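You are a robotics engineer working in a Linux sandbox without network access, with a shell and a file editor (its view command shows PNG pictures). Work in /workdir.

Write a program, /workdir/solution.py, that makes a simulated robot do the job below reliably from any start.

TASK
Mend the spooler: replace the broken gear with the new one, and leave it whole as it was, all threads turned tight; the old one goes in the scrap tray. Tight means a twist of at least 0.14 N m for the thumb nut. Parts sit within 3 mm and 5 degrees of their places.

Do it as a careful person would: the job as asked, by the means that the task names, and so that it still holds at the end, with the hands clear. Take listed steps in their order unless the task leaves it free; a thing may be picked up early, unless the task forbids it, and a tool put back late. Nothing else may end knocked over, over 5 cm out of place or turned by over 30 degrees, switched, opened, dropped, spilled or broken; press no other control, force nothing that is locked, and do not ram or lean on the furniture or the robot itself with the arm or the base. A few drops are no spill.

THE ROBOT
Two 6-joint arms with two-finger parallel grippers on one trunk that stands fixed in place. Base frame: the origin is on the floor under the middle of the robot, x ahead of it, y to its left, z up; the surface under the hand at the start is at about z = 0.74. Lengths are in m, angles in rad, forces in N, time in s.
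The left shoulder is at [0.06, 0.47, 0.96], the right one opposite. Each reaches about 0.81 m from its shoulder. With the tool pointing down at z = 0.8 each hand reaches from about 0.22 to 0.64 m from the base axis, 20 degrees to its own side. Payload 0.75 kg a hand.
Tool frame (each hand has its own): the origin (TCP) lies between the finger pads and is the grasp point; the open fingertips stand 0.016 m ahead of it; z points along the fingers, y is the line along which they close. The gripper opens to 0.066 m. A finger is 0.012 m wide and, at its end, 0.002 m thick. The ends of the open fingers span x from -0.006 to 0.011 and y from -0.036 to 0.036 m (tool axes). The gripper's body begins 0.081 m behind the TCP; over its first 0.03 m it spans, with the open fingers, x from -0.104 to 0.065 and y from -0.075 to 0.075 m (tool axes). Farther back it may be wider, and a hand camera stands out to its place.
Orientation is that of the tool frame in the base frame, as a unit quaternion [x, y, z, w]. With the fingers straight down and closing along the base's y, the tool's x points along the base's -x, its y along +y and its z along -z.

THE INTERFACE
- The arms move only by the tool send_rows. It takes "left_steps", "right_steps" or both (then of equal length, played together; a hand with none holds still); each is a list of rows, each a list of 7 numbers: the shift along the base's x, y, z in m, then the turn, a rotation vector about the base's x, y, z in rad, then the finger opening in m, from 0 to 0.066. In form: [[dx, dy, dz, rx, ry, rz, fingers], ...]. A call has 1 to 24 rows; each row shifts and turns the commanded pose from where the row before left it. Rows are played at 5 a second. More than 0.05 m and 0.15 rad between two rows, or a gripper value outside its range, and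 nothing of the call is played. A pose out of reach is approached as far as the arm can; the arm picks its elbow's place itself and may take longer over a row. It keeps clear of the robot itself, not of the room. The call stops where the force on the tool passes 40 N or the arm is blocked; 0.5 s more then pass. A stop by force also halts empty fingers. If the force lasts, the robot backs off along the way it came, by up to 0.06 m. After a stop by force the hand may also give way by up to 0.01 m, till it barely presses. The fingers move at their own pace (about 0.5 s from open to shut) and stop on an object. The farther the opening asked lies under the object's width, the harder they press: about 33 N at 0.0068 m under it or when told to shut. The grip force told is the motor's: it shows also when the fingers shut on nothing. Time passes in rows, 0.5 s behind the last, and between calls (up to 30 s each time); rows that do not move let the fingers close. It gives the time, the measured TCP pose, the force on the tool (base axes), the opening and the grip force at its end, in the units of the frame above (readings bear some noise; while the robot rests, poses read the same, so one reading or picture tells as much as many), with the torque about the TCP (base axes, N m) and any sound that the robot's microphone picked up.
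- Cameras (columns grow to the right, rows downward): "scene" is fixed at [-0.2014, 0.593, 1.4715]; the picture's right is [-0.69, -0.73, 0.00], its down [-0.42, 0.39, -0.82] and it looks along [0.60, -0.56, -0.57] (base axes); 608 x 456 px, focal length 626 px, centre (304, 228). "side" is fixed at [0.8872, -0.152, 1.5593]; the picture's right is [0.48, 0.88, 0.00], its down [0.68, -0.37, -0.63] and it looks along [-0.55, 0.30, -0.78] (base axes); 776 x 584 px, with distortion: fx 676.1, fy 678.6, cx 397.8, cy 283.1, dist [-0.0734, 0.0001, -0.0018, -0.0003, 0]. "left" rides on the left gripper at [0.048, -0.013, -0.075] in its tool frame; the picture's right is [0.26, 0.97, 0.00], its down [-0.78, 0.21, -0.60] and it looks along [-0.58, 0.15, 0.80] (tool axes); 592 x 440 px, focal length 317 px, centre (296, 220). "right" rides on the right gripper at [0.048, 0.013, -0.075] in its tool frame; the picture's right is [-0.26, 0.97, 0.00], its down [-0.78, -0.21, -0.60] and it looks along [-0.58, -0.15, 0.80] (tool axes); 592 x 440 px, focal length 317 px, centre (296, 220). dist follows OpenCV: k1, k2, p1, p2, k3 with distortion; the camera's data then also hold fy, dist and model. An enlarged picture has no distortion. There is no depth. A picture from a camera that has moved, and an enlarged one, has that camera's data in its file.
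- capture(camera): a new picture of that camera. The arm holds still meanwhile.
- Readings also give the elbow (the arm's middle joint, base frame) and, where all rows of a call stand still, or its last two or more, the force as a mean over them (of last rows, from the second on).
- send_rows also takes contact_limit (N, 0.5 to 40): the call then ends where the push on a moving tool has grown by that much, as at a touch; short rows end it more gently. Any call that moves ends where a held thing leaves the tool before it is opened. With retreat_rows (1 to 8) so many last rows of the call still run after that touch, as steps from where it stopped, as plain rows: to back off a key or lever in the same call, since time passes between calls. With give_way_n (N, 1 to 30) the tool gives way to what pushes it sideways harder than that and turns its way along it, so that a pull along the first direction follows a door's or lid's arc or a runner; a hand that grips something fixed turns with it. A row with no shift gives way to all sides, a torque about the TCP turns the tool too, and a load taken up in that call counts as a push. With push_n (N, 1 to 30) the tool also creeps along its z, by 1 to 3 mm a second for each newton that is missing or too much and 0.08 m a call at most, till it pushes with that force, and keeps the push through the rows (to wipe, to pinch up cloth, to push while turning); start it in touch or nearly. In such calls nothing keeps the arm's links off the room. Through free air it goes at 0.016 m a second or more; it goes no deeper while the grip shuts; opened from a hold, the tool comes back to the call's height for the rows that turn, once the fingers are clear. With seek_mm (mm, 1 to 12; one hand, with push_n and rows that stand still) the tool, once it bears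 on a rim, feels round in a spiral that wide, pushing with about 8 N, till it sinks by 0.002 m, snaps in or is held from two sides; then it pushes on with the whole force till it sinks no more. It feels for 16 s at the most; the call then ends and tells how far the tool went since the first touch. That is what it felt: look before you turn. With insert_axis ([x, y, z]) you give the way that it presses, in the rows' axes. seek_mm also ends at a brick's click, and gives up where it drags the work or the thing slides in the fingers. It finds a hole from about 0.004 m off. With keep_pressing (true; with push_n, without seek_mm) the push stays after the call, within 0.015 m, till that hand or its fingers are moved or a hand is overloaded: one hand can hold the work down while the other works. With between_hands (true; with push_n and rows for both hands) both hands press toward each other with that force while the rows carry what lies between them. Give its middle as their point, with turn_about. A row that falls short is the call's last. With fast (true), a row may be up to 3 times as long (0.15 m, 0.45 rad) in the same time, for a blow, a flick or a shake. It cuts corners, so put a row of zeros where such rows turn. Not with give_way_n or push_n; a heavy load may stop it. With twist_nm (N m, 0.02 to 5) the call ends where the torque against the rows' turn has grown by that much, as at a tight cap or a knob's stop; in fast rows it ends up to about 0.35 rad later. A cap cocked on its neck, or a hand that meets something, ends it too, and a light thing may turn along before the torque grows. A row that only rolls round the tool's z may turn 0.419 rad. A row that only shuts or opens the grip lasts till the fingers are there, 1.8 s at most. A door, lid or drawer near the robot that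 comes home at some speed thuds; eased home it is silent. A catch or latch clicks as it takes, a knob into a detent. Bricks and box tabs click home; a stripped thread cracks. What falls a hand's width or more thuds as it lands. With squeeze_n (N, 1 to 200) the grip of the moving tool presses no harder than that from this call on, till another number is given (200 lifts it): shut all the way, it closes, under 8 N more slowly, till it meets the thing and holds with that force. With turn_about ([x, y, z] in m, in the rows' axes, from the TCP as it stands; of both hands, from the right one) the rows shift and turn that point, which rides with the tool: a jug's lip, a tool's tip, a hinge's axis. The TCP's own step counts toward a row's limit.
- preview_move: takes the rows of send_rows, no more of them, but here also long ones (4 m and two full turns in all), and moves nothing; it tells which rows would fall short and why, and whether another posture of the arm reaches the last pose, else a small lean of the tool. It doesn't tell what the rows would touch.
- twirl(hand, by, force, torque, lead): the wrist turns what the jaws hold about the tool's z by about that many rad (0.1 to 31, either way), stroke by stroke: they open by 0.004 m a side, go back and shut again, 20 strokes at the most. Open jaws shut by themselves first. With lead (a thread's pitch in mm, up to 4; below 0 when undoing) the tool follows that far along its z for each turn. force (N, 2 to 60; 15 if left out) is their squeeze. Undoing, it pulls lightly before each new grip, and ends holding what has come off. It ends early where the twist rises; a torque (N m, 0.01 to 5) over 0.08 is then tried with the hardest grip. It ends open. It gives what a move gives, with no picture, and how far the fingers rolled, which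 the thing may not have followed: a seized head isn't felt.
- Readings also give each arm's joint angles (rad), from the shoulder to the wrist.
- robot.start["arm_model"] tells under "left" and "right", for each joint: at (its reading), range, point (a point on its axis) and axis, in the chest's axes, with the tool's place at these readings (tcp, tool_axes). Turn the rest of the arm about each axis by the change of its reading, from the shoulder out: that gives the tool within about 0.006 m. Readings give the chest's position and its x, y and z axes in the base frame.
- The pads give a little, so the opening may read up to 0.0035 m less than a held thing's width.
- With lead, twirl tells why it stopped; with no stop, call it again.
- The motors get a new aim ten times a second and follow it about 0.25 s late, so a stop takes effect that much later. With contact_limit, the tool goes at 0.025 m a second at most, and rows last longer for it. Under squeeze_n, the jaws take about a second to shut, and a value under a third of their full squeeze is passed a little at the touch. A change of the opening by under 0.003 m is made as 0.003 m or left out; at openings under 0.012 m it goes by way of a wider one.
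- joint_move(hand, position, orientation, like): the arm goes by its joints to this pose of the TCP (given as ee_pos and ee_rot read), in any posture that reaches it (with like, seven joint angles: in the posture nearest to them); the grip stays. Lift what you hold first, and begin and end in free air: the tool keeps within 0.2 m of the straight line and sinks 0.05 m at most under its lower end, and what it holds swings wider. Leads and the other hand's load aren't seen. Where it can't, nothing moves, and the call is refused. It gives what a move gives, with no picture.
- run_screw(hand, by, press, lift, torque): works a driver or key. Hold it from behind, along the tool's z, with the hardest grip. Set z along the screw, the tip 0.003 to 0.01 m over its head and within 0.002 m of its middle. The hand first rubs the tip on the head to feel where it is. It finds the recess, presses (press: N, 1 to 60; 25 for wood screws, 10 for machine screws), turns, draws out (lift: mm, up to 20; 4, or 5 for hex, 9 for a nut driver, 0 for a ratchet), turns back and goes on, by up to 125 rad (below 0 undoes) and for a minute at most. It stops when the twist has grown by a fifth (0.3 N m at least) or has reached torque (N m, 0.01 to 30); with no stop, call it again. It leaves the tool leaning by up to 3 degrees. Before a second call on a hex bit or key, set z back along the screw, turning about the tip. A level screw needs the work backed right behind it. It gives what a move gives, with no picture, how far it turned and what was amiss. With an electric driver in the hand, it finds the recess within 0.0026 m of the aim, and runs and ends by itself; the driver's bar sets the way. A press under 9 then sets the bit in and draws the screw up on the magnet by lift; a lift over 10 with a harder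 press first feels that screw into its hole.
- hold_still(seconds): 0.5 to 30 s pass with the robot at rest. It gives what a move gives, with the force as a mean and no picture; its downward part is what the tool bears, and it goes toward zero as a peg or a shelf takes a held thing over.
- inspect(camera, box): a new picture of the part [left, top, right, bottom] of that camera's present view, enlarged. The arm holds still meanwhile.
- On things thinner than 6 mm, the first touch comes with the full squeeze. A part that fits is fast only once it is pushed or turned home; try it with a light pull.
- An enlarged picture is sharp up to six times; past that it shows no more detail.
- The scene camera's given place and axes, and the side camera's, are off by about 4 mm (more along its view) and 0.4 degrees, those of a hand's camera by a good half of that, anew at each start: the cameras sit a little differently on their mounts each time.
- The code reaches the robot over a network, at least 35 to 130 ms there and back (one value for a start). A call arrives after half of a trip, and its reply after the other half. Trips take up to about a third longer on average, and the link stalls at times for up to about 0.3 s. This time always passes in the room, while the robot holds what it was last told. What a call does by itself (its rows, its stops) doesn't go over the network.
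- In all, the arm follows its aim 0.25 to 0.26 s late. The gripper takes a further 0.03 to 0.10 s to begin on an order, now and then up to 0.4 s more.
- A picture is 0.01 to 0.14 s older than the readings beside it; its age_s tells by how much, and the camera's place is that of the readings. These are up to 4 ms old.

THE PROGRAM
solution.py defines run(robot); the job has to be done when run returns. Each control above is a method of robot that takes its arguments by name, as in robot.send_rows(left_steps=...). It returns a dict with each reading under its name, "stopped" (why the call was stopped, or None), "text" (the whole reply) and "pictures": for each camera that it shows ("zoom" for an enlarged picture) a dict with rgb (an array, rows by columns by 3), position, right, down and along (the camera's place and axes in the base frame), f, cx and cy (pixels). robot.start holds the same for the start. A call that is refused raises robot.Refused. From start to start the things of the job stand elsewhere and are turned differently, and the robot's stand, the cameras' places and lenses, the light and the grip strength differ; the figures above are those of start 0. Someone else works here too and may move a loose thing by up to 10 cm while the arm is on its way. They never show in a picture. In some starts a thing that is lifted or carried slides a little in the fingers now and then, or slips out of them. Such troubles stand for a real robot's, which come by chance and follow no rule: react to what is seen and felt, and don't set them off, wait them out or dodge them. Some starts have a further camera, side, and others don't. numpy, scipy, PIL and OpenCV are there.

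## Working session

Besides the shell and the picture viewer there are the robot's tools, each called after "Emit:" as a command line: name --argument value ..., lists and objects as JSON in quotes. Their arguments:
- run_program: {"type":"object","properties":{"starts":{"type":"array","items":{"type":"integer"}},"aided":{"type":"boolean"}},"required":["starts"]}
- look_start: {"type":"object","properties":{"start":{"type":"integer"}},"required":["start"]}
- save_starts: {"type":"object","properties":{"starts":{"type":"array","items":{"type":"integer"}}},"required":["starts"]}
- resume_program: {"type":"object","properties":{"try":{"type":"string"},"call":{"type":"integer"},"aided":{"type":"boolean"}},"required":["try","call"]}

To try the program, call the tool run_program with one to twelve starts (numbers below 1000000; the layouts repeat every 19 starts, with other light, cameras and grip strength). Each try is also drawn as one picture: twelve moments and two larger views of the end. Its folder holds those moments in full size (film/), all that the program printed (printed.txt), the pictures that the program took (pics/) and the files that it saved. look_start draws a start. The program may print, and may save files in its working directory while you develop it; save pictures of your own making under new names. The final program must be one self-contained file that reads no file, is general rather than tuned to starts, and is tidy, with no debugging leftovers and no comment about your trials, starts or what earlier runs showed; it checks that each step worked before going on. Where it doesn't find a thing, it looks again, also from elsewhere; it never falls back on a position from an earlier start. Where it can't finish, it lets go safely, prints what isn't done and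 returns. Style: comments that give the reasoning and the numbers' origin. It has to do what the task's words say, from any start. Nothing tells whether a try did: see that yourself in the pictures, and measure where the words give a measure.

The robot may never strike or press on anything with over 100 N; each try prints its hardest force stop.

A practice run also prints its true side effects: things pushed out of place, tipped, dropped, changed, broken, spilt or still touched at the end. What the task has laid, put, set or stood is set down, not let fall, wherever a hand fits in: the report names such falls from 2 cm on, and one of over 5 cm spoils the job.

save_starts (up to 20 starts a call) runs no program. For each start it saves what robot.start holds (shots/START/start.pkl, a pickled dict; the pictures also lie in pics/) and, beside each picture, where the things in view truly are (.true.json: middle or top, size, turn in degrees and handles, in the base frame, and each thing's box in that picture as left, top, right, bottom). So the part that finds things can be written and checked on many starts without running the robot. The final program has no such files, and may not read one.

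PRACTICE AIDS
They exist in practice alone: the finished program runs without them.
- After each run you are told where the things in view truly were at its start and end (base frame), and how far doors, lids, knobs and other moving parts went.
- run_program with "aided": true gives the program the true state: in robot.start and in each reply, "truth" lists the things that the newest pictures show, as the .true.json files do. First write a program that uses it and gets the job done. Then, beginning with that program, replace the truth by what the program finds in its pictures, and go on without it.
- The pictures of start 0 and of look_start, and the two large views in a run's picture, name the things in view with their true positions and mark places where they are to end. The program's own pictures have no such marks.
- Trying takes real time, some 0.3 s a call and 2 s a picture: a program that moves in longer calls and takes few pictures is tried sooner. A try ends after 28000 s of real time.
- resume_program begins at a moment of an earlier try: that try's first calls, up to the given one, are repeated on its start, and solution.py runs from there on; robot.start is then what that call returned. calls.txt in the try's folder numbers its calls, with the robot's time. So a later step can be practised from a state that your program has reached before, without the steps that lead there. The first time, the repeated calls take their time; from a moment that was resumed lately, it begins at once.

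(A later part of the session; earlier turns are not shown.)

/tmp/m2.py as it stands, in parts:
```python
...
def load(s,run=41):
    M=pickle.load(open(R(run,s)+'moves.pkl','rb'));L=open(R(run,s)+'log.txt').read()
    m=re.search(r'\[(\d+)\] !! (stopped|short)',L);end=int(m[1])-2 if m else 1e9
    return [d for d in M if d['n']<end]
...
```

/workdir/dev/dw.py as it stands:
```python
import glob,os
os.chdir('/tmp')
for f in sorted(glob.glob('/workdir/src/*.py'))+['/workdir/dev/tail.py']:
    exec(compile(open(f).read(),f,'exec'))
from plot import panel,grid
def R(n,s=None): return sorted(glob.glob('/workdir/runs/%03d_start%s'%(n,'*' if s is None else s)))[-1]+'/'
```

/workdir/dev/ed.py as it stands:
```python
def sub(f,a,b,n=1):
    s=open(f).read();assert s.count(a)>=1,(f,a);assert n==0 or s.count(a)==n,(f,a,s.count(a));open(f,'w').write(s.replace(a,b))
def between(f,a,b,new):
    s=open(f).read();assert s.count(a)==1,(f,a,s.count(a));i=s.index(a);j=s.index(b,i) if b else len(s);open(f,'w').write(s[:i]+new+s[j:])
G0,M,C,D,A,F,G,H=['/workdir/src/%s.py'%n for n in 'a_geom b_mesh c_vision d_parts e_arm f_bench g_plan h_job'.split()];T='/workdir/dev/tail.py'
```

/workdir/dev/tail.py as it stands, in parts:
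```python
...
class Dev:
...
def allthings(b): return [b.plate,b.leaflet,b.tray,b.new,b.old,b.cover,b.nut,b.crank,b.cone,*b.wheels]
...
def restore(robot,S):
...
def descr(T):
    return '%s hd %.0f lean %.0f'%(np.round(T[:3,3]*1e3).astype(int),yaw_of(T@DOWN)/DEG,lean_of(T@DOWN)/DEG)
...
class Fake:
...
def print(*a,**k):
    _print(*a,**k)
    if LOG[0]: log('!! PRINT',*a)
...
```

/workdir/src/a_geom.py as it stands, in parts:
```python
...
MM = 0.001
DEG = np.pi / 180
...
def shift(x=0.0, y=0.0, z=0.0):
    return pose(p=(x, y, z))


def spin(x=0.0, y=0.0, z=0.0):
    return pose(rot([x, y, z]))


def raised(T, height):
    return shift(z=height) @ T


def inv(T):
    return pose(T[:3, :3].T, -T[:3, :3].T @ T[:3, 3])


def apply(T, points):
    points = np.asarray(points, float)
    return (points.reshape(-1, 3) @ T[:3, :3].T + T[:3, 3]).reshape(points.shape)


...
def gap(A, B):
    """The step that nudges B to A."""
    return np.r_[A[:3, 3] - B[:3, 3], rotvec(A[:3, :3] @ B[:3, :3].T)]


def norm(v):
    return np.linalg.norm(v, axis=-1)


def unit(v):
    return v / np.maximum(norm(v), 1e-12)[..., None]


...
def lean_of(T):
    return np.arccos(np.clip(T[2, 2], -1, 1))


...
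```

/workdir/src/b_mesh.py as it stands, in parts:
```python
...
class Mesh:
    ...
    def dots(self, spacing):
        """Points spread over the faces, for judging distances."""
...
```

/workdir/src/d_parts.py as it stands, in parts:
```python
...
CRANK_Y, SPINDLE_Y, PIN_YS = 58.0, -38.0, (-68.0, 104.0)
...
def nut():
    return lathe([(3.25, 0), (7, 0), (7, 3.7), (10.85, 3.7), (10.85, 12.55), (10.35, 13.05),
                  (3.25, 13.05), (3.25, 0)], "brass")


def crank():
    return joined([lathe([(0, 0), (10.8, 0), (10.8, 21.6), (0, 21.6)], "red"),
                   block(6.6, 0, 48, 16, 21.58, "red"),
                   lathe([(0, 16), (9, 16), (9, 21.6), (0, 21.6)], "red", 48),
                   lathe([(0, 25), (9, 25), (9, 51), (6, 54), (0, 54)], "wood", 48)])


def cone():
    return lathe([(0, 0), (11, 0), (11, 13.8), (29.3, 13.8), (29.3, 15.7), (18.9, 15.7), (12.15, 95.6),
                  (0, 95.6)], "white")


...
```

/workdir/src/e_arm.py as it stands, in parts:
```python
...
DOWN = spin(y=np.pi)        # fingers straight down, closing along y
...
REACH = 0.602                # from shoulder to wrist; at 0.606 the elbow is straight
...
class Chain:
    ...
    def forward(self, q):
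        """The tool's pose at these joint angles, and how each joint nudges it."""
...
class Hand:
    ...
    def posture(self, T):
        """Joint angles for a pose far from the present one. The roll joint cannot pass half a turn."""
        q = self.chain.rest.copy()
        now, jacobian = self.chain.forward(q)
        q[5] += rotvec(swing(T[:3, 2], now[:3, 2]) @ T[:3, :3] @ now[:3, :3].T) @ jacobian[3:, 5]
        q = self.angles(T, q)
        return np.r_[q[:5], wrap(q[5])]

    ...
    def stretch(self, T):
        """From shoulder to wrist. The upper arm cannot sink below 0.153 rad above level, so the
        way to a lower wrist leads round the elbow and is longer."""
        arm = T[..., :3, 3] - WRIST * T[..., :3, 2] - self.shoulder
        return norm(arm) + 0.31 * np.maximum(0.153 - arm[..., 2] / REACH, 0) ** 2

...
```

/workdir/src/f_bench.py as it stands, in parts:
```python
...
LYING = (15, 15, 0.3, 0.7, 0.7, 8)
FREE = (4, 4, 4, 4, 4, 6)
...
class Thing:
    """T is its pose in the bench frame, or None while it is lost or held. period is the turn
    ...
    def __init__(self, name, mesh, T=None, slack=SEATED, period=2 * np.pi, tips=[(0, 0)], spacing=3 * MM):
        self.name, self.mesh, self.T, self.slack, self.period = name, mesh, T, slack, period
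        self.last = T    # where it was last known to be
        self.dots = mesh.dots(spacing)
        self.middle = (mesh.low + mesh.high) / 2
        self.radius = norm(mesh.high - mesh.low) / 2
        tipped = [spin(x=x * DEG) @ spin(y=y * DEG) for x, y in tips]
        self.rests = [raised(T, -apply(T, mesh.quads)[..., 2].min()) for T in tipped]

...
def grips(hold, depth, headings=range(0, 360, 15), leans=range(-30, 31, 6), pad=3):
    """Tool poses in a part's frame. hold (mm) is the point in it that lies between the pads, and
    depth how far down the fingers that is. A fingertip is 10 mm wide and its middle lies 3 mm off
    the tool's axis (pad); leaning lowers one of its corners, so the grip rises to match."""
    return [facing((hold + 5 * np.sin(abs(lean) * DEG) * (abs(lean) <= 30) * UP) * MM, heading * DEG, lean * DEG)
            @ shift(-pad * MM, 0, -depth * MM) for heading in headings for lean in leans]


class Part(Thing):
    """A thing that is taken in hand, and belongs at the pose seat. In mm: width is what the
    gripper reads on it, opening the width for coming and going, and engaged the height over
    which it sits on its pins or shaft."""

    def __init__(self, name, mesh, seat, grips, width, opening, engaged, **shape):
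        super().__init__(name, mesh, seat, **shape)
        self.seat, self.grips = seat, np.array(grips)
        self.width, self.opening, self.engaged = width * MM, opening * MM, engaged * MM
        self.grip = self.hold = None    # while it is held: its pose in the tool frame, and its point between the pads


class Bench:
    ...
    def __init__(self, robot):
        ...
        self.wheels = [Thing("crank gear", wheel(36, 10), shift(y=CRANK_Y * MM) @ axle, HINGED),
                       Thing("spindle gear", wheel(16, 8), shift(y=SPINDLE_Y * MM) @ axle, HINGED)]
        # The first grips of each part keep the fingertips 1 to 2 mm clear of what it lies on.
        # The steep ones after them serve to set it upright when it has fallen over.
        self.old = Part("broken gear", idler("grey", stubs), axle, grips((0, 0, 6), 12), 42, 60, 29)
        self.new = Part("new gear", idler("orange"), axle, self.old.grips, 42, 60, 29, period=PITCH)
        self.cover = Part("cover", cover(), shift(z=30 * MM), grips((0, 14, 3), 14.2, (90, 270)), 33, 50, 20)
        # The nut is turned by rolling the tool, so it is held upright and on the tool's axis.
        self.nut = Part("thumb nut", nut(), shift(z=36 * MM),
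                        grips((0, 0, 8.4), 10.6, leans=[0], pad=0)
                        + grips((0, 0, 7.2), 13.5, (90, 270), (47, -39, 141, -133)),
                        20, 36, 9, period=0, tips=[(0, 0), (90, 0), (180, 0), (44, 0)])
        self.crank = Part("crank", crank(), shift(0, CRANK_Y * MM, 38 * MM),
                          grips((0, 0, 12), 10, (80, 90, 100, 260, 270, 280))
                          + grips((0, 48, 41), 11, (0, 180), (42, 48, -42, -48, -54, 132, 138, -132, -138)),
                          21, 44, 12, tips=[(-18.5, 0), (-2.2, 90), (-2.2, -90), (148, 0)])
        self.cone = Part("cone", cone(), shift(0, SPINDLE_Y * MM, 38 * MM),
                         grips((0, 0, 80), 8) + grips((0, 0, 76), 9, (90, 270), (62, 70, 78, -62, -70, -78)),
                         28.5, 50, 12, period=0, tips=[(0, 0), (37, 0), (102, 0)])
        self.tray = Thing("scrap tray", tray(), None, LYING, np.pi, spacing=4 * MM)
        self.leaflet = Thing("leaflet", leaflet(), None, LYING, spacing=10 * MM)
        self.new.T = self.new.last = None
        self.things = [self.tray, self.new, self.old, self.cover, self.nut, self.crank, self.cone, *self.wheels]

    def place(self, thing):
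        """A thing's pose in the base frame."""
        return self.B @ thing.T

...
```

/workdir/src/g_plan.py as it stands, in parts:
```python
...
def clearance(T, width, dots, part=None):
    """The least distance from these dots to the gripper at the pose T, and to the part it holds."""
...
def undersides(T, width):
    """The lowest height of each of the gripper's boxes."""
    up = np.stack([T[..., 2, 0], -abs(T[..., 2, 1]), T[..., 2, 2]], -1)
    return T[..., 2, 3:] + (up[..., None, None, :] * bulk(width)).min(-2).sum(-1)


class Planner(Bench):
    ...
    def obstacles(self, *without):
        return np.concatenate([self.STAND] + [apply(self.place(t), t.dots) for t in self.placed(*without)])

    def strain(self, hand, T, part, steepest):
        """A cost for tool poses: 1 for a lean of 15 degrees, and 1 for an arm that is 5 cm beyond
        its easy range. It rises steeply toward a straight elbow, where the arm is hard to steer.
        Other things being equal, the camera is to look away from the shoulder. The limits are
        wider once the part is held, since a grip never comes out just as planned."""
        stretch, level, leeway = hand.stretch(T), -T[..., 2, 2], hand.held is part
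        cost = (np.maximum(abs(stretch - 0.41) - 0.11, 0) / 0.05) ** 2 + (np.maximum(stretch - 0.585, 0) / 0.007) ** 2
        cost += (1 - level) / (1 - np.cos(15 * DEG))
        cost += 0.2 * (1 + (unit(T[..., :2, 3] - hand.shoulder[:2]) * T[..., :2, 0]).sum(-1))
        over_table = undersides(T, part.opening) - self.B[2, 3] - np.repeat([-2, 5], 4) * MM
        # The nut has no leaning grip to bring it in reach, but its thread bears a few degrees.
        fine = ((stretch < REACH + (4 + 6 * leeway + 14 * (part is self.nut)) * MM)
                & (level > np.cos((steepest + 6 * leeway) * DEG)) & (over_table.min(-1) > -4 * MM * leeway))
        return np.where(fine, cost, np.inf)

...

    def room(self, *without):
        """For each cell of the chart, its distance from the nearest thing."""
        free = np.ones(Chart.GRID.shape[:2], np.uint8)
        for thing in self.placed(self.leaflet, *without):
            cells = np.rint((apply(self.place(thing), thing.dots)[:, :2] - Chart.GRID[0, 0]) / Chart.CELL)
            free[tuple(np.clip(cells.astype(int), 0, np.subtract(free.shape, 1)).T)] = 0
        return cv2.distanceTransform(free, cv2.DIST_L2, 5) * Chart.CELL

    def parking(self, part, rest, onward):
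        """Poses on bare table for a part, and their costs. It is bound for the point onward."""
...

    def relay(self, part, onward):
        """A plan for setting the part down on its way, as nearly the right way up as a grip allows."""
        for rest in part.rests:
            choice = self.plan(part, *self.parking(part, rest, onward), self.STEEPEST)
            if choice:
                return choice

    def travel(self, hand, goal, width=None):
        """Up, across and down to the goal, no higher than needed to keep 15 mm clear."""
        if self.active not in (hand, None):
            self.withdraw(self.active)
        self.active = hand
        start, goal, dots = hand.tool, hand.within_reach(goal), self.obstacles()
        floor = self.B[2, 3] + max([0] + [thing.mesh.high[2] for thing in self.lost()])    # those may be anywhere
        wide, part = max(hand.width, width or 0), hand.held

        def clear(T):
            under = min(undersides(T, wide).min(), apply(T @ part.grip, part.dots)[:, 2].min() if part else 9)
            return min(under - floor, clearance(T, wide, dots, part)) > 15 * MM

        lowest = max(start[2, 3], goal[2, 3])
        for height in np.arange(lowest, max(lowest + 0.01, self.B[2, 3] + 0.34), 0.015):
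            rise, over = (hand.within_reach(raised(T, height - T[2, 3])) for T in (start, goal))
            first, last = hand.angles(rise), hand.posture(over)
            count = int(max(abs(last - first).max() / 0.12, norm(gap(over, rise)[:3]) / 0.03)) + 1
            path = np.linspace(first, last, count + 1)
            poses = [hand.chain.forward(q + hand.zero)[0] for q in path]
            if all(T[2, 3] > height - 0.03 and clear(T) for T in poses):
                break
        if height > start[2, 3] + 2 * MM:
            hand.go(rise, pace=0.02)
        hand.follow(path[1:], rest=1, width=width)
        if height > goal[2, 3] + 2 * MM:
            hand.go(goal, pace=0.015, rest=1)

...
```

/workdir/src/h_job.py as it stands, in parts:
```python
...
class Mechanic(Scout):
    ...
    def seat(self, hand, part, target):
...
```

```bash
cd /workdir && cat > /tmp/t2.py <<'E'
from dw import *
rng=np.random.default_rng(1)
for s,mark,name,k in ((36,8,'crank',1),(28,8,'crank',2),(21,7,'nut',1),(22,7,'nut',2)):
  S=pickle.load(open(R(50,s)+'mark%d.pkl'%mark,'rb'))
  b=restore(Dev(Fake([])),S);p=getattr(b,name)
  for turn in (0,90,180,270):
    p.T=shift(*p.T[:2,3])@spin(z=turn*DEG)@p.rests[k];dots=b.obstacles(p)
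    print(s,name,np.round(b.place(p)[:3,3],3),turn)
    for j,g in enumerate(p.grips):
      for h in b.hands:
        T=b.place(p)@g;u=undersides(T,p.opening)-b.B[2,3]
        if -T[2,2]>np.cos(52*DEG) and u[:4].min()>-.002 and u[4:].min()>.005 and h.stretch(T)<.62:
            q=h.posture(T);c=clearance(T,p.opening,dots[dots[:,2]>apply(T,(3*MM,0,16.5*MM))[2]-.0005])
            print('   ',j,h.side[0],descr(T),'s %.3f strain %.1f'%(h.stretch(T),b.strain(h,T,p,52)),'q',q,'clear %.0f'%(c*1e3),'ikerr %.1f'%(norm(gap(h.chain.forward(q+h.zero)[0],T))*1e3))
E
dev/py /tmp/t2.py | cut -c1-150 | head -120
```

```text
36 crank [0.4 0.3 0.8] 0
    67 l [490 364 755] hd -0 lean 42 s 0.593 strain 11.2 q [0.2 1.2 0.8 0.2 1.9 0.2] clear 0 ikerr 0.5
    71 l [475 365 759] hd 1 lean 42 s 0.321 strain 7.7 q [ 0.4  0.5  2.3 -2.6  0.4  3. ] clear 12 ikerr 0.5
    72 l [474 364 759] hd 1 lean 48 s 0.314 strain 9.8 q [ 0.4  0.6  2.3 -2.7  0.6  3.1] clear 5 ikerr 0.5
    77 l [486 365 759] hd 180 lean 48 s 0.609 strain inf q [ 0.2  1.2  0.7  0.2  2.  -2.9] clear 0 ikerr 0.5
    78 l [485 365 759] hd 180 lean 42 s 0.588 strain 9.8 q [ 0.2  1.1  0.9  0.2  1.8 -2.9] clear 0 ikerr 0.5
    79 l [484 365 760] hd 180 lean 36 s 0.566 strain 6.8 q [ 0.2  1.   1.   0.1  1.7 -2.9] clear 0 ikerr 0.5
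    82 l [471 364 755] hd -179 lean 42 s 0.319 strain 7.9 q [ 0.4  0.5  2.3 -2.6  0.5 -0.1] clear 0 ikerr 0.5
36 crank [0.4 0.3 0.8] 90
    67 l [391 366 755] hd 90 lean 42 s 0.349 strain 7.8 q [-0.1  0.6  2.2  1.1  0.8  0.5] clear 0 ikerr 0.5
    71 l [391 351 759] hd 91 lean 42 s 0.434 strain 7.8 q [ 0.7  0.7  1.8 -0.6  1.2  2.7] clear 9 ikerr 0.5
    72 l [391 350 758] hd 92 lean 48 s 0.451 strain 10.0 q [ 0.7  0.8  1.8 -0.7  1.3  2.7] clear 0 ikerr 0.5
    77 l [391 363 758] hd -91 lean 48 s 0.356 strain 9.9 q [-0.1  0.6  2.2  1.2  0.9 -2.7] clear 0 ikerr 0.5
    78 l [391 362 759] hd -90 lean 42 s 0.347 strain 7.7 q [-0.1  0.6  2.2  1.1  0.8 -2.6] clear 0 ikerr 0.5
    79 l [391 360 759] hd -90 lean 36 s 0.340 strain 5.8 q [-0.   0.5  2.2  1.1  0.7 -2.5] clear 0 ikerr 0.5
    82 l [391 347 755] hd -89 lean 42 s 0.438 strain 7.7 q [ 0.7  0.7  1.8 -0.6  1.2 -0.4] clear 0 ikerr 0.5
36 crank [0.4 0.3 0.8] 180
    67 l [390 267 755] hd 180 lean 42 s 0.312 strain 7.9 q [ 0.8  0.5  2.3 -1.9  0.6 -0.4] clear 0 ikerr 0.5
    71 l [404 267 759] hd -179 lean 42 s 0.541 strain 8.0 q [ 0.4  1.   1.2  0.2  1.6 -2.7] clear 0 ikerr 0.5
    72 l [405 267 758] hd -178 lean 48 s 0.561 strain 10.7 q [ 0.4  1.   1.1  0.3  1.8 -2.7] clear 0 ikerr 0.5
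    77 l [393 267 758] hd -0 lean 48 s 0.309 strain 9.9 q [ 0.9  0.6  2.3 -2.   0.7  2.8] clear 0 ikerr 0.5
    78 l [394 267 759] hd -0 lean 42 s 0.313 strain 7.7 q [ 0.8  0.5  2.3 -1.9  0.6  2.7] clear 0 ikerr 0.5
    79 l [395 267 759] hd -0 lean 36 s 0.320 strain 5.7 q [ 0.8  0.5  2.3 -1.7  0.5  2.4] clear 0 ikerr 0.5
    82 l [409 267 755] hd 1 lean 42 s 0.547 strain 7.9 q [0.4 1.  1.2 0.2 1.6 0.4] clear 0 ikerr 0.5
36 crank [0.4 0.3 0.8] 270
    67 l [488 266 755] hd -90 lean 42 s 0.573 strain 8.8 q [ 0.7  1.1  1.  -0.5  1.6 -0.7] clear 0 ikerr 0.5
    71 l [488 280 759] hd -89 lean 42 s 0.457 strain 7.7 q [ 0.1  0.7  1.7  1.   0.9 -2.1] clear 0 ikerr 0.5
    72 l [488 281 759] hd -89 lean 48 s 0.461 strain 9.8 q [ 0.1  0.8  1.7  1.1  1.  -2.2] clear 0 ikerr 0.5
    77 l [488 269 759] hd 90 lean 48 s 0.584 strain 11.6 q [ 0.7  1.1  1.  -0.6  1.7  2.4] clear 0 ikerr 0.5
    78 l [488 270 759] hd 90 lean 42 s 0.569 strain 8.8 q [ 0.7  1.   1.1 -0.5  1.6  2.4] clear 0 ikerr 0.5
    79 l [488 271 760] hd 90 lean 36 s 0.554 strain 6.4 q [ 0.6  1.   1.1 -0.5  1.5  2.4] clear 0 ikerr 0.5
    82 l [488 285 755] hd 91 lean 42 s 0.458 strain 7.8 q [0.1 0.8 1.7 1.  0.9 1. ] clear 0 ikerr 0.5
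28 crank [ 0.4 -0.1  0.7] 0
    68 l [326 -47 757] hd 2 lean 48 s 0.554 strain 10.2 q [ 1.3  1.   1.2 -1.   0.9  2. ] clear 6 ikerr 3.0
    68 r [326 -47 757] hd 2 lean 48 s 0.470 strain 9.8 q [ 1.3  0.8  1.7 -1.1  0.9  2.3] clear 6 ikerr 3.1
    69 l [327 -47 757] hd 2 lean 42 s 0.551 strain 8.0 q [ 1.3  1.   1.2 -0.9  0.9  1.9] clear 23 ikerr 3.0
    69 r [327 -47 757] hd 2 lean 42 s 0.469 strain 7.6 q [ 1.2  0.8  1.7 -1.   0.8  2.1] clear 23 ikerr 3.1
    70 l [329 -47 758] hd 1 lean 36 s 0.550 strain 6.0 q [ 1.3  1.   1.2 -0.7  0.9  1.8] clear 40 ikerr 3.0
    70 r [329 -47 758] hd 1 lean 36 s 0.471 strain 5.7 q [ 1.2  0.7  1.6 -0.9  0.8  1.9] clear 40 ikerr 3.1
    76 l [323 -47 753] hd -178 lean 42 s 0.551 strain 8.1 q [ 1.3  1.   1.2 -0.9  0.9 -1.2] clear 0 ikerr 3.0
    76 r [323 -47 753] hd -178 lean 42 s 0.469 strain 7.8 q [ 1.2  0.8  1.7 -1.   0.8 -1. ] clear 0 ikerr 3.1
    80 r [338 -47 757] hd 180 lean 42 s 0.617 strain inf q [ 0.8  1.3  0.5  0.6  1.9 -2.3] clear 30 ikerr 3.1
28 crank [ 0.4 -0.1  0.7] 90
    68 r [ 326 -143  757] hd 92 lean 48 s 0.348 strain 9.8 q [ 0.6  0.6  2.2  1.9  0.7 -2.7] clear 1000 ikerr 3.1
    69 r [ 326 -142  758] hd 91 lean 42 s 0.350 strain 7.6 q [ 0.6  0.6  2.2  1.8  0.6 -2.5] clear 1000 ikerr 3.1
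    70 r [ 326 -140  758] hd 91 lean 36 s 0.355 strain 5.7 q [ 0.6  0.5  2.1  1.6  0.5 -2.3] clear 1000 ikerr 3.1
    73 l [ 326 -127  754] hd 90 lean 42 s 0.553 strain 8.3 q [1.1 1.  1.2 0.9 0.4 1.9] clear 1000 ikerr 3.0
    73 r [ 326 -127  754] hd 90 lean 42 s 0.566 strain 8.5 q [ 1.   1.   1.1 -0.3  1.7 -0.3] clear 1000 ikerr 3.1
    76 r [ 327 -146  754] hd -89 lean 42 s 0.349 strain 7.8 q [0.6 0.6 2.2 1.8 0.6 0.6] clear 1000 ikerr 3.1
    80 l [ 326 -131  758] hd -90 lean 42 s 0.556 strain 8.1 q [ 1.1  1.   1.2  0.9  0.4 -1.2] clear 1000 ikerr 3.0
    80 r [ 326 -131  758] hd -90 lean 42 s 0.560 strain 8.5 q [ 1.   1.   1.1 -0.3  1.6  2.8] clear 1000 ikerr 3.1
    81 l [ 326 -130  757] hd -90 lean 48 s 0.548 strain 10.1 q [ 1.   1.   1.2  1.3  0.3 -1.6] clear 1000 ikerr 3.0
    81 r [ 326 -130  757] hd -90 lean 48 s 0.580 strain 11.5 q [ 1.   1.1  1.  -0.3  1.8  2.8] clear 1000 ikerr 3.1
28 crank [ 0.4 -0.1  0.7] 180
    69 r [ 421 -143  757] hd -178 lean 42 s 0.613 strain inf q [ 0.5  1.3  0.6  0.5  1.9 -2.5] clear 0 ikerr 3.1
    70 r [ 420 -143  758] hd -179 lean 36 s 0.594 strain 9.7 q [ 0.6  1.1  0.8  0.4  1.7 -2.6] clear 0 ikerr 3.1
    73 r [ 406 -143  753] hd 180 lean 42 s 0.408 strain 7.8 q [ 0.9  0.7  1.9 -1.4  0.6 -0.7] clear 43 ikerr 3.1
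    76 r [ 425 -142  753] hd 2 lean 42 s 0.618 strain inf q [0.5 1.3 0.5 0.5 1.9 0.6] clear 0 ikerr 3.1
    80 r [ 411 -143  757] hd -0 lean 42 s 0.409 strain 7.6 q [ 0.9  0.6  1.9 -1.4  0.6  2.4] clear 43 ikerr 3.1
    81 r [ 410 -143  757] hd -0 lean 48 s 0.407 strain 9.7 q [ 1.   0.7  2.  -1.6  0.6  2.6] clear 43 ikerr 3.1
28 crank [ 0.4 -0.1  0.7] 270
    68 l [422 -47 756] hd -88 lean 48 s 0.546 strain 10.1 q [ 0.8  1.   1.2  1.3  0.6 -1.7] clear 0 ikerr 3.0
    69 l [422 -48 757] hd -88 lean 42 s 0.552 strain 8.1 q [ 0.8  1.   1.2  1.   0.6 -1.4] clear 0 ikerr 3.0
    70 l [422 -49 758] hd -89 lean 36 s 0.561 strain 6.4 q [ 0.8  1.   1.1  0.8  0.6 -1.2] clear 0 ikerr 3.0
    73 r [422 -63 753] hd -90 lean 42 s 0.483 strain 7.9 q [0.6 0.8 1.6 1.2 0.7 1.3] clear 0 ikerr 3.1
    76 l [422 -44 753] hd 92 lean 42 s 0.550 strain 8.3 q [0.8 1.  1.2 1.  0.6 1.7] clear 0 ikerr 3.0
    80 r [422 -58 757] hd 90 lean 42 s 0.485 strain 7.6 q [ 0.6  0.8  1.6  1.2  0.7 -1.8] clear 0 ikerr 3.1
    81 r [422 -59 756] hd 90 lean 48 s 0.481 strain 9.8 q [ 0.6  0.8  1.6  1.4  0.7 -2. ] clear 0 ikerr 3.1
21 nut [ 0.5 -0.2  0.8] 0
    25 r [ 484 -222  762] hd 90 lean 51 s 0.463 strain 11.0 q [ 0.2  0.8  1.7  1.3  0.9 -2.3] clear 80 ikerr 3.5
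    27 r [ 484 -202  759] hd 90 lean 43 s 0.608 strain 21.9 q [ 0.8  1.2  0.7 -0.5  1.7 -0.7] clear 0 ikerr 3.5
    28 r [ 484 -225  759] hd -90 lean 43 s 0.460 strain 8.1 q [0.3 0.7 1.7 1.1 0.8 1. ] clear 80 ikerr 3.5
21 nut [ 0.5 -0.2  0.8] 90
    27 r [ 480 -206  759] hd 180 lean 43 s 0.411 strain 8.2 q [ 0.8  0.7  1.9 -1.6  0.4 -0.8] clear 0 ikerr 3.5
    30 r [ 483 -206  762] hd -0 lean 51 s 0.407 strain 11.0 q [ 0.8  0.7  2.  -1.9  0.6  2.6] clear 10 ikerr 3.5
21 nut [ 0.5 -0.2  0.8] 180
    27 r [ 484 -210  759] hd -90 lean 43 s 0.463 strain 8.1 q [0.3 0.8 1.7 1.1 0.8 1. ] clear 66 ikerr 3.5
    28 r [ 485 -188  759] hd 90 lean 43 s 0.618 strain 34.2 q [ 0.8  1.3  0.5 -0.5  1.8 -0.8] clear 0 ikerr 3.5
    30 r [ 484 -208  762] hd 90 lean 51 s 0.466 strain 11.0 q [ 0.2  0.8  1.7  1.3  0.9 -2.3] clear 66 ikerr 3.5
21 nut [ 0.5 -0.2  0.8] 270
    25 r [ 469 -206  762] hd -0 lean 51 s 0.397 strain 11.0 q [ 0.8  0.7  2.  -1.9  0.6  2.6] clear 1 ikerr 3.5
    28 r [ 466 -206  759] hd 180 lean 43 s 0.400 strain 8.2 q [ 0.8  0.6  2.  -1.7  0.5 -0.8] clear 0 ikerr 3.5
22 nut [ 0.4 -0.2  0.8] 0
    26 r [ 357 -196  752] hd 89 lean 39 s 0.519 strain 6.6 q [ 0.9  0.9  1.4 -0.3  1.4 -0.5] clear 45 ikerr 5.0
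    27 r [ 356 -215  755] hd 89 lean 47 s 0.344 strain 9.4 q [ 0.4  0.6  2.2  1.6  0.7 -2.7] clear 0 ikerr 5.0
    30 r [ 356 -218  752] hd -91 lean 39 s 0.343 strain 6.8 q [0.4 0.5 2.2 1.5 0.6 0.7] clear 0 ikerr 5.0
    31 r [ 357 -199  755] hd -91 lean 47 s 0.540 strain 9.8 q [ 0.9  1.   1.3 -0.4  1.6  2.7] clear 44 ikerr 5.0
22 nut [ 0.4 -0.2  0.8] 90
    26 r [ 346 -207  752] hd 179 lean 39 s 0.331 strain 6.8 q [ 1.   0.5  2.3 -1.6  0.5 -0.6] clear 0 ikerr 5.0
    27 r [ 364 -207  755] hd 179 lean 47 s 0.548 strain 10.0 q [ 0.5  1.   1.2  0.4  1.6 -2.7] clear 0 ikerr 5.0
    30 r [ 367 -207  752] hd -1 lean 39 s 0.527 strain 6.7 q [0.5 0.9 1.4 0.4 1.5 0.4] clear 0 ikerr 5.0
    31 r [ 349 -207  755] hd -1 lean 47 s 0.330 strain 9.4 q [ 1.1  0.6  2.3 -1.7  0.7  2.8] clear 24 ikerr 5.0
22 nut [ 0.4 -0.2  0.8] 180
    26 r [ 356 -218  752] hd -91 lean 39 s 0.343 strain 6.8 q [0.4 0.5 2.2 1.5 0.6 0.7] clear 0 ikerr 5.0
    27 r [ 357 -199  755] hd -91 lean 47 s 0.540 strain 9.8 q [ 0.9  1.   1.3 -0.4  1.6  2.7] clear 44 ikerr 5.0
    30 r [ 357 -196  752] hd 89 lean 39 s 0.519 strain 6.6 q [ 0.9  0.9  1.4 -0.3  1.4 -0.5] clear 45 ikerr 5.0
    31 r [ 356 -215  755] hd 89 lean 47 s 0.344 strain 9.4 q [ 0.4  0.6  2.2  1.6  0.7 -2.7] clear 0 ikerr 5.0
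22 nut [ 0.4 -0.2  0.8] 270
    26 r [ 367 -207  752] hd -1 lean 39 s 0.527 strain 6.7 q [0.5 0.9 1.4 0.4 1.5 0.4] clear 0 ikerr 5.0
    27 r [ 349 -207  755] hd -1 lean 47 s 0.330 strain 9.4 q [ 1.1  0.6  2.3 -1.7  0.7  2.8] clear 24 ikerr 5.0
    30 r [ 346 -207  752] hd 179 lean 39 s 0.331 strain 6.8 q [ 1.   0.5  2.3 -1.6  0.5 -0.6] clear 0 ikerr 5.0
    31 r [ 364 -207  755] hd 179 lean 47 s 0.548 strain 10.0 q [ 0.5  1.   1.2  0.4  1.6 -2.7] clear 0 ikerr 5.0
```

```bash
cd /workdir && cat > /tmp/e.py <<'E'
from ed import *
between(G,'    def strain(self, hand, T, part, steepest):','    def room(self','''    def allows(self, T, part, steepest, leeway=False):
        """Whether tool poses lean no more than this, and keep the gripper off the table."""
        over_table = undersides(T, part.opening) - self.B[2, 3] - np.repeat([-2, 5], 4) * MM
        return (-T[..., 2, 2] > np.cos((steepest + 6 * leeway) * DEG)) & (over_table.min(-1) > -4 * MM * leeway)

    def strain(self, hand, T, part, steepest):
        """A cost for tool poses: 1 for a lean of 15 degrees, and 1 for an arm that is 5 cm beyond
        its easy range. It rises steeply toward a straight elbow, where the arm is hard to steer.
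        Other things being equal, the camera is to look away from the shoulder. The limits are
        wider once the part is held, since a grip never comes out just as planned."""
        stretch, leeway = hand.stretch(T), hand.held is part
        cost = (np.maximum(abs(stretch - 0.41) - 0.11, 0) / 0.05) ** 2 + (np.maximum(stretch - 0.585, 0) / 0.007) ** 2
        cost += (1 + T[..., 2, 2]) / (1 - np.cos(15 * DEG))
        cost += 0.2 * (1 + (unit(T[..., :2, 3] - hand.shoulder[:2]) * T[..., :2, 0]).sum(-1))
        # The nut is not held with a lean, but its thread bears the few degrees that bring it in reach.
        near = stretch < REACH + (4 + 6 * leeway + 14 * (part is self.nut)) * MM
        return np.where(near & self.allows(T, part, steepest, leeway), cost, np.inf)

    @staticmethod
    def crowding(hand, T, width, dots):
        """A cost for coming within 12 mm of something that stands higher than the fingertips, and
        for a twisted forearm. The wrist keeps off its limits, and off straight, where it flips."""
        least = clearance(T, width, dots[dots[:, 2] > apply(T, (3 * MM, 0, 16.5 * MM))[2] - 0.5 * MM])
        if least < 1.5 * MM:
            return np.inf
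        q = hand.posture(T)
        if abs(q[5]) > 2.85 or abs(q[3]) > 2 or not 0.4 < q[4] < 2.1:
            return np.inf
        return (max(12 * MM - least, 0) / (5 * MM)) ** 2 + (max(abs(q[3]) - 0.8, 0) / 0.4) ** 2

    def plan(self, part, targets, costs, steepest=32):
        """The easiest hand, grip and target (bench frame) for taking the part there, or None.
        Options are tried in the order of their cheap costs, till none can beat the best."""
        dots, holder = self.obstacles(part), [hand for hand in self.hands if hand.held is part]
        if holder:
            holds = [(holder[0], inv(part.grip), 0)]
        else:
            holds = [(hand, grip, strain + 0.3 * (hand is not self.active)) for hand in self.hands
                     for grip, strain in zip(part.grips, self.strain(hand, self.place(part) @ part.grips,
                                                                     part, self.STEEPEST)) if strain < np.inf]
        options, taking = [], {}
        for k, (hand, grip, strain) in enumerate(holds):
            rough = strain + costs + self.strain(hand, self.B @ targets @ grip, part, steepest)
            options += [(rough[j], k, j) for j in np.argsort(rough)[:40 + 3000 // len(holds)]]
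        best, choice = np.inf, None
        for rough, k, j in sorted(options):
            if rough >= best - 0.2:
                break
            hand, grip, _ = holds[k]
            if k not in taking:
                taking[k] = 0 if holder else self.crowding(hand, self.place(part) @ grip, part.opening, dots)
            cost = rough + taking[k]
            if cost < best:
                cost += self.crowding(hand, self.B @ targets[j] @ grip, part.opening, dots)
            if cost < best:
                best, choice = cost, (hand, grip, targets[j])
        return choice

''')
between(G,'    def relay(self, part, onward):','    def travel(self','''    def righting(self, part, targets, costs, better):
        """The costs of these targets plus those of taking the part again from there, by a grip that
        can set it down in one of the better rests. Only the likeliest targets are worked out."""
        dots, full = self.obstacles(part), np.full(len(targets), np.inf)
        for grip in part.grips[self.allows(self.B @ better[:, None] @ part.grips, part, self.STEEPEST).any(0)]:
            for hand in self.hands:
                poses = self.B @ targets @ grip
                rough = costs + self.strain(hand, poses, part, self.STEEPEST)
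                for j in np.argsort(rough)[:200:4]:
                    if rough[j] < min(full[j], full.min() + 3):
                        full[j] = min(full[j], rough[j] + self.crowding(hand, poses[j], part.opening, dots))
        return full

    def relay(self, part, onward):
        """A plan for setting the part down on its way, as nearly the right way up as a grip allows."""
        for number, rest in enumerate(part.rests):
            targets, costs = self.parking(part, rest, onward)
            if number:
                costs = self.righting(part, targets, costs, part.rests[:number])
            choice = self.plan(part, targets, costs, self.STEEPEST)
            if choice:
                return choice

''')
sub(F,"self.rests = [raised(T, -apply(T, mesh.quads)[..., 2].min()) for T in tipped]","self.rests = np.array([raised(T, -apply(T, mesh.quads)[..., 2].min()) for T in tipped])")
between(F,'        self.nut = Part("thumb nut"','        self.tray = Thing(','''        self.nut = Part("thumb nut", nut(), shift(z=36 * MM),
                        grips((0, 0, 8.4), 10.6, leans=[0], pad=0)
                        + grips((0, 0, 7.2), 13.5, (90, 270), both_ways(22, 39, 47, 67, 90, 113, 133, 141, 165)),
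                        20, 36, 9, period=0, tips=[(0, 0), (44, 0), (90, 0), (180, 0)])
        self.crank = Part("crank", crank(), shift(0, CRANK_Y * MM, 38 * MM),
                          grips((0, 0, 12), 10, (80, 90, 100, 260, 270, 280))
                          + grips((0, 48, 41), 11, (0, 180), both_ways(42, 48, 66, 78, 90, 102))
                          + grips((0, 0, 7), 12, (0, 90, 180, 270), both_ways(132, 138, 148)),
                          21, 44, 12, tips=[(-18.5, 0), (-2.2, 90), (-2.2, -90), (148, 0)])
        self.cone = Part("cone", cone(), shift(0, SPINDLE_Y * MM, 38 * MM),
                         grips((0, 0, 80), 8) + grips((0, 0, 76), 9, (90, 270), both_ways(62, 70, 78, 90, 102, 114)),
                         28.5, 50, 12, period=0, tips=[(0, 0), (37, 0), (102, 0)])
''')
sub(F,'class Part(Thing):','''def both_ways(*leans):
    return [sign * lean for lean in leans for sign in (1, -1)]


class Part(Thing):''')
E
dev/py /tmp/e.py && cat > /tmp/t.py <<'E'
from dw import *
import time,sys
def log(*a): pass
rng=np.random.default_rng(int(sys.argv[1]))
for s,mark,name in ((37,8,'cone'),(22,9,'cone'),(36,8,'crank'),(28,8,'crank'),(21,7,'nut'),(22,7,'nut')):
  S=pickle.load(open(R(50,s)+'mark%d.pkl'%mark,'rb'))
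  for k in range(1,4):
    b=restore(Dev(Fake([])),S);p=getattr(b,name)
    if k>=len(p.rests): continue
    while 1:
        xy=p.T[:2,3]*rng.uniform(.4,1.1)+rng.normal(0,.02,2);p.T=shift(*xy)@spin(z=rng.uniform(0,6.3))@p.rests[k]
        d=b.obstacles(p);e=apply(b.place(p),p.dots)[::5]
        from scipy.spatial import cKDTree
        if cKDTree(d).query(e)[0].min()>.004: break
        p.T=shift(*S['T'][[t.name for t in allthings(b)].index(p.name)]['T'][:2,3])
    t0=time.time();out=[]
    count=1 if p.period else 24;turns=np.arange(count)*2*np.pi/count
    aims=np.array([p.seat@spin(z=t) for t in turns]),3.0*(p is b.cone)*(turns>0)
    for it in range(5):
        c=b.plan(p,*aims);done=bool(c);c=c or b.relay(p,b.B[:3,3])
        if not c: out.append('NONE');break
        h,g,T=c;e=[b.place(p)@g,b.B@T@g];q=[h.posture(x) for x in e]
        out.append('%s %.0f>%.0f L%.0f/%.0f q3 %.1f/%.1f'%(h.side[0],lean_of(p.T)/DEG,lean_of(T)/DEG,*[lean_of(x@DOWN)/DEG for x in e],q[0][3],q[1][3]))
        p.T=T
        if done: break
    print(s,name,' | '.join(out),'%.1fs'%(time.time()-t0))
E
(dev/py /tmp/t.py 1 | grep -v "^\[") & (dev/py /tmp/t.py 2 | grep -v "^\[" > /tmp/o2); wait; cat /tmp/o2
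```

```text
37 cone l 37>0 L15/24 q3 -0.3/0.3 0.0s
37 cone l 102>37 L32/33 q3 1.5/0.9 | l 37>0 L15/24 q3 -0.3/0.3 3.0s
22 cone r 37>0 L13/24 q3 -0.1/-0.1 0.0s
22 cone r 102>37 L32/33 q3 1.1/-0.5 | r 37>0 L29/12 q3 0.9/-0.2 3.5s
36 crank l 90>90 L2/2 q3 0.0/0.1 | l 90>18 L42/51 q3 0.3/-0.1 | l 18>0 L7/12 q3 -0.2/-0.2 0.8s
36 crank l 90>90 L2/2 q3 -0.0/0.0 | l 90>18 L48/45 q3 1.1/0.6 | l 18>0 L6/12 q3 0.2/-0.2 1.7s
36 crank NONE 1.7s
28 crank r 90>18 L42/50 q3 -0.3/-1.0 | r 18>0 L6/24 q3 0.1/0.4 0.1s
28 crank r 90>90 L2/2 q3 0.1/0.1 | r 90>18 L42/51 q3 -0.6/0.8 | r 18>0 L6/24 q3 -0.1/0.4 1.6s
28 crank NONE 1.8s
21 nut r 44>0 L22/22 q3 -0.5/0.1 0.0s
21 nut r 90>90 L0/0 q3 0.0/0.0 | r 90>0 L43/47 q3 1.2/-0.5 | r 0>0 L0/0 q3 0.0/0.0 2.0s
21 nut r 180>90 L47/43 q3 -1.1/-0.6 | r 90>0 L43/47 q3 1.1/-0.5 | r 0>0 L0/0 q3 0.0/0.0 2.0s
22 nut r 44>0 L5/39 q3 0.0/-0.4 | r 0>0 L22/22 q3 -0.2/0.3 0.1s
22 nut r 90>44 L0/46 q3 0.0/-0.8 | r 44>0 L5/39 q3 0.2/-0.4 | r 0>0 L22/22 q3 -0.2/0.3 1.2s
22 nut r 180>90 L39/51 q3 0.4/-0.9 | r 90>44 L0/46 q3 0.0/-0.8 | r 44>0 L5/39 q3 0.2/-0.4 | r 0>0 L22/22 q3 -0.2/0.3 2.9s
37 cone l 37>0 L15/24 q3 -0.1/0.3 0.0s
37 cone NONE 4.4s
22 cone r 37>0 L30/12 q3 0.6/-0.2 0.0s
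22 cone r 102>37 L32/33 q3 -0.6/-0.5 | r 37>0 L29/12 q3 0.9/-0.2 3.5s
36 crank l 90>90 L2/2 q3 0.0/0.1 | l 90>18 L42/51 q3 0.3/-0.1 | l 18>0 L7/12 q3 -0.2/-0.2 0.8s
36 crank NONE 1.7s
36 crank NONE 1.6s
28 crank r 90>18 L48/45 q3 -0.9/-0.9 | r 18>0 L6/24 q3 0.1/0.4 0.1s
28 crank r 90>90 L2/2 q3 0.1/0.1 | r 90>18 L42/51 q3 -0.6/0.8 | r 18>0 L6/24 q3 -0.1/0.4 1.6s
28 crank NONE 1.7s
21 nut r 44>0 L22/22 q3 0.3/0.4 0.0s
21 nut r 90>0 L43/47 q3 1.2/-0.5 | r 0>0 L0/0 q3 0.0/0.0 0.1s
21 nut r 180>180 L15/15 q3 -0.3/-0.4 | r 180>90 L47/43 q3 0.7/-0.6 | r 90>0 L43/47 q3 1.1/-0.5 | r 0>0 L0/0 q3 0.0/0.0 4.3s
22 nut r 44>0 L22/22 q3 0.6/0.3 0.0s
22 nut r 90>0 L43/47 q3 -0.3/-0.9 | r 0>0 L22/22 q3 -0.5/0.3 0.1s
22 nut r 180>90 L39/51 q3 -1.4/-0.9 | r 90>44 L0/46 q3 0.0/-0.8 | r 44>0 L5/39 q3 0.2/-0.4 | r 0>0 L22/22 q3 -0.2/0.3 2.9s
```

```bash
cd /workdir && cat > /tmp/e.py <<'E'
from ed import *
sub(F,'''                          + grips((0, 0, 7), 12, (0, 90, 180, 270), both_ways(132, 138, 148)),''','''                          + grips((0, 0, 6), 12, (0, 180), both_ways(90, 102, 114, 132, 138))
                          + grips((0, 0, 6), 12, (90, 270), both_ways(148)),''')
E
dev/py /tmp/e.py; cat > /tmp/t2.py <<'E'
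from dw import *
S=pickle.load(open(R(50,36)+'mark8.pkl','rb'))
b=restore(Dev(Fake([])),S)
for p in (b.crank,):
  print(p.name)
  for k,g in enumerate(p.grips):
    row=[]
    for r in p.rests:
        T=r@g;u=undersides(T,p.opening)*1e3
        lean=np.degrees(np.arccos(-T[2,2]))
        row.append('%4.0f f%5.1f b%5.0f %s'%(lean,u[:4].min(),u[4:].min(),'OK' if lean<52 and u[:4].min()>-2 and u[4:].min()>5 else '  '))
    if k>=len(p.grips)-24: print(k,' | '.join(row))
print(apply(p.rests[3],np.array([[0,0,6],[0,48,41],[0,0,21],[0,48,54]])*1e-3)*1e3)
E
dev/py /tmp/t2.py
```

```text
crank
90   90 f-31.7 b  -59    |    2 f  5.3 b   82 OK |  178 f-73.2 b -233    |   90 f-30.9 b  -88   
91   90 f-31.7 b -103    |  178 f-73.2 b -233    |    2 f  5.3 b   82 OK |   90 f-30.9 b  -49   
92  101 f-47.4 b  -92    |   12 f  4.0 b   72 OK |  168 f-76.6 b -237    |   80 f-24.8 b  -69   
93  101 f-47.4 b -133    |  168 f-76.6 b -236    |   12 f  4.0 b   72 OK |   80 f-24.8 b  -35   
94  113 f-61.3 b -135    |   24 f  2.9 b   55 OK |  156 f-76.3 b -231    |   70 f-18.0 b  -47   
95  113 f-61.3 b -157    |  156 f-76.3 b -229    |   24 f  2.9 b   54 OK |   70 f-18.0 b  -21   
96  129 f-77.7 b -188    |   42 f  1.8 b   25 OK |  138 f-68.8 b -203    |   55 f -7.3 b  -10   
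97  129 f-77.7 b -193    |  138 f-68.8 b -199    |   42 f  1.8 b    9 OK |   55 f -7.3 b   -0   
98  135 f-81.7 b -202    |   48 f  1.6 b   15 OK |  132 f-64.6 b -188    |   51 f -4.3 b    3   
99  135 f-81.7 b -206    |  132 f-64.6 b -184    |   48 f  1.6 b   -6    |   51 f -3.7 b    7   
100   90 f-31.7 b  -59    |  178 f-73.2 b -233    |    2 f  5.3 b   82 OK |   90 f-30.9 b  -88   
101   90 f-31.7 b -103    |    2 f  5.3 b   82 OK |  178 f-73.2 b -233    |   90 f-30.9 b  -49   
102  101 f-47.4 b  -92    |  168 f-76.6 b -237    |   12 f  4.0 b   72 OK |   80 f-24.8 b  -69   
103  101 f-47.4 b -133    |   12 f  4.0 b   72 OK |  168 f-76.6 b -236    |   80 f-24.8 b  -35   
104  113 f-61.3 b -135    |  156 f-76.3 b -231    |   24 f  2.9 b   55 OK |   70 f-18.0 b  -47   
105  113 f-61.3 b -157    |   24 f  2.9 b   54 OK |  156 f-76.3 b -229    |   70 f-18.0 b  -21   
106  129 f-77.7 b -188    |  138 f-68.8 b -203    |   42 f  1.8 b   25 OK |   55 f -7.3 b  -10   
107  129 f-77.7 b -193    |   42 f  1.8 b    9 OK |  138 f-68.8 b -199    |   55 f -7.3 b   -0   
108  135 f-81.7 b -202    |  132 f-64.6 b -188    |   48 f  1.6 b   15 OK |   51 f -4.3 b    3   
109  135 f-81.7 b -206    |   48 f  1.6 b   -6    |  132 f-64.6 b -184    |   51 f -3.7 b    7   
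110  130 f-62.3 b -177    |   89 f-43.3 b  -66    |   89 f-43.3 b  -66    |   64 f  8.9 b  -36   
111  166 f-76.5 b -237    |   91 f-45.6 b  -69    |   91 f-45.6 b  -69    |    0 f 14.5 b   93 OK
112  167 f-76.5 b -236    |   91 f-45.6 b  -70    |   91 f-45.6 b  -70    |    0 f 14.5 b   93 OK
113  129 f-62.3 b -182    |   89 f-43.3 b  -66    |   89 f-43.3 b  -66    |   64 f 10.5 b   -4   
[[  0.   -3.2  19. ]
 [  0.  -62.4  14.7]
 [  0.  -11.1   6.2]
 [  0.  -69.3   3.7]]
```

```bash
cd /workdir && cat > /tmp/e.py <<'E'
from ed import *
sub(F,'''                          + grips((0, 0, 6), 12, (0, 180), both_ways(90, 102, 114, 132, 138))
''','''                          + grips((0, 0, 3.5), 13, (0, 180), both_ways(90, 102, 114, 138))
''')
sub(F,'''                         grips((0, 0, 80), 8) + grips((0, 0, 76), 9, (90, 270), both_ways(62, 70, 78, 90, 102, 114)),
''','''                         grips((0, 0, 80), 8) + grips((0, 0, 76), 9, (90, 270), both_ways(62, 70, 78, 90, 102, 114))
                         + grips((0, 0, 50), 9, (90, 270), both_ways(78, 90, 102, 114)),
''')
sub(F,'''    gripper reads on it, opening the width for coming and going, and engaged the height over
    which it sits on its pins or shaft."""

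    def __init__(self, name, mesh, seat, grips, width, opening, engaged, **shape):
        super().__init__(name, mesh, seat, **shape)
        self.seat, self.grips = seat, np.array(grips)
''','''    gripper reads on it, opening the width for coming and going, and engaged the height over
    which it sits on its pins or shaft. There, the tool may lean by steepest degrees."""

    def __init__(self, name, mesh, seat, grips, width, opening, engaged, steepest=32, **shape):
        super().__init__(name, mesh, seat, **shape)
        self.seat, self.grips, self.steepest = seat, np.array(grips), steepest
''')
sub(F,"20, 36, 9, period=0,","20, 36, 9, steepest=5, period=0,")
sub(G,"def plan(self, part, targets, costs, steepest=32):","def plan(self, part, targets, costs, steepest=None):")
between(G,"        if holder:\n            holds","        options, taking","""        if holder:
            holds = [(holder[0], inv(part.grip), 0)]
        else:
            limit = self.STEEPEST if part.slack in (LYING, FREE) else part.steepest
            holds = [(hand, grip, strain + 0.3 * (hand is not self.active)) for hand in self.hands
                     for grip, strain in zip(part.grips, self.strain(hand, self.place(part) @ part.grips, part, limit))
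                     if strain < np.inf]
""")
sub(G,"self.strain(hand, self.B @ targets @ grip, part, steepest)","self.strain(hand, self.B @ targets @ grip, part, steepest or part.steepest)")
E
dev/py /tmp/e.py; (dev/py /tmp/t.py 3 | grep -v "^\[") & (dev/py /tmp/t.py 2 | grep -v "^\[" > /tmp/o2); wait; cat /tmp/o2
```

```text
37 cone l 37>0 L13/24 q3 0.1/0.4 0.0s
37 cone l 102>37 L32/33 q3 1.1/0.9 | l 37>0 L15/24 q3 -0.3/0.3 3.0s
22 cone r 37>0 L27/12 q3 0.9/-0.2 0.0s
22 cone r 102>102 L0/0 q3 0.0/0.0 | r 102>37 L32/33 q3 0.9/-0.5 | r 37>0 L29/12 q3 0.9/-0.2 8.7s
36 crank l 90>90 L2/2 q3 -0.0/0.1 | l 90>18 L42/51 q3 0.3/-0.1 | l 18>0 L7/12 q3 -0.2/-0.2 0.8s
36 crank NONE 2.0s
36 crank l 148>148 L0/0 q3 -0.0/-0.0 | l 148>90 L51/48 q3 1.1/1.7 | r 90>18 L42/51 q3 2.0/1.4 | l 18>0 L7/12 q3 0.1/-0.2 3.5s
28 crank r 90>90 L2/2 q3 0.1/-0.0 | r 90>18 L42/50 q3 -0.2/-1.0 | r 18>0 L6/24 q3 0.1/0.4 0.8s
28 crank r 90>90 L2/2 q3 0.0/0.1 | r 90>18 L42/51 q3 -0.6/0.8 | r 18>0 L6/24 q3 -0.1/0.4 1.6s
28 crank r 148>90 L51/48 q3 -0.7/-0.8 | r 90>18 L42/50 q3 0.7/-1.0 | r 18>0 L6/24 q3 0.1/0.4 0.7s
21 nut r 44>0 L5/39 q3 -0.0/-0.5 | r 0>0 L0/0 q3 0.0/0.0 0.1s
21 nut r 90>0 L43/47 q3 0.8/-0.5 | r 0>0 L0/0 q3 0.0/0.0 0.1s
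21 nut r 180>90 L39/51 q3 -1.1/-0.6 | r 90>0 L43/47 q3 1.1/-0.5 | r 0>0 L0/0 q3 0.0/0.0 2.0s
22 nut r 44>0 L44/0 q3 -0.6/0.0 0.0s
22 nut r 90>0 L43/47 q3 -0.5/-0.9 | r 0>0 L0/0 q3 0.0/0.0 0.1s
22 nut r 180>90 L39/51 q3 -0.3/-0.9 | r 90>44 L0/46 q3 0.0/-0.8 | r 44>0 L5/39 q3 0.2/-0.4 | r 0>0 L0/0 q3 0.0/0.0 3.0s
37 cone l 37>0 L15/24 q3 -0.1/0.3 0.0s
37 cone l 102>37 L24/41 q3 -0.1/1.1 | l 37>0 L15/24 q3 -0.3/0.3 3.0s
22 cone r 37>0 L30/12 q3 0.6/-0.2 0.0s
22 cone r 102>37 L32/33 q3 -0.6/-0.5 | r 37>0 L29/12 q3 0.9/-0.2 3.5s
36 crank l 90>90 L2/2 q3 0.0/0.1 | l 90>18 L42/51 q3 0.3/-0.1 | l 18>0 L7/12 q3 -0.2/-0.2 0.7s
36 crank l 90>90 L2/2 q3 0.0/-0.0 | r 90>18 L48/45 q3 0.5/1.2 | l 18>0 L7/12 q3 0.1/-0.2 1.7s
36 crank l 148>148 L0/0 q3 -0.0/-0.0 | r 148>90 L51/48 q3 0.9/-0.7 | r 90>18 L48/45 q3 0.8/1.1 | l 18>0 L7/12 q3 -0.2/-0.2 2.6s
28 crank r 90>18 L48/45 q3 -0.9/-0.9 | r 18>0 L6/24 q3 0.1/0.4 0.1s
28 crank r 90>90 L2/2 q3 0.1/0.1 | r 90>18 L42/51 q3 -0.6/0.8 | r 18>0 L6/24 q3 -0.1/0.4 1.6s
28 crank r 148>148 L0/0 q3 0.1/0.1 | r 148>90 L51/48 q3 -0.9/-0.8 | r 90>18 L42/50 q3 0.7/-1.0 | r 18>0 L6/24 q3 0.1/0.4 2.8s
21 nut r 44>0 L22/22 q3 0.3/-0.3 | r 0>0 L0/0 q3 0.0/0.0 0.1s
21 nut r 90>0 L43/47 q3 1.2/-0.5 | r 0>0 L0/0 q3 0.0/0.0 0.1s
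21 nut r 180>180 L15/15 q3 -0.3/-0.4 | r 180>90 L47/43 q3 0.7/-0.6 | r 90>0 L43/47 q3 1.1/-0.5 | r 0>0 L0/0 q3 0.0/0.0 4.3s
22 nut r 44>0 L22/22 q3 0.6/-0.2 | r 0>0 L0/0 q3 0.0/0.0 0.1s
22 nut r 90>0 L43/47 q3 -0.3/-0.9 | r 0>0 L0/0 q3 0.0/0.0 0.1s
22 nut r 180>90 L39/51 q3 -1.4/-0.9 | r 90>44 L0/46 q3 0.0/-0.8 | r 44>0 L5/39 q3 0.2/-0.4 | r 0>0 L0/0 q3 0.0/0.0 3.0s
```

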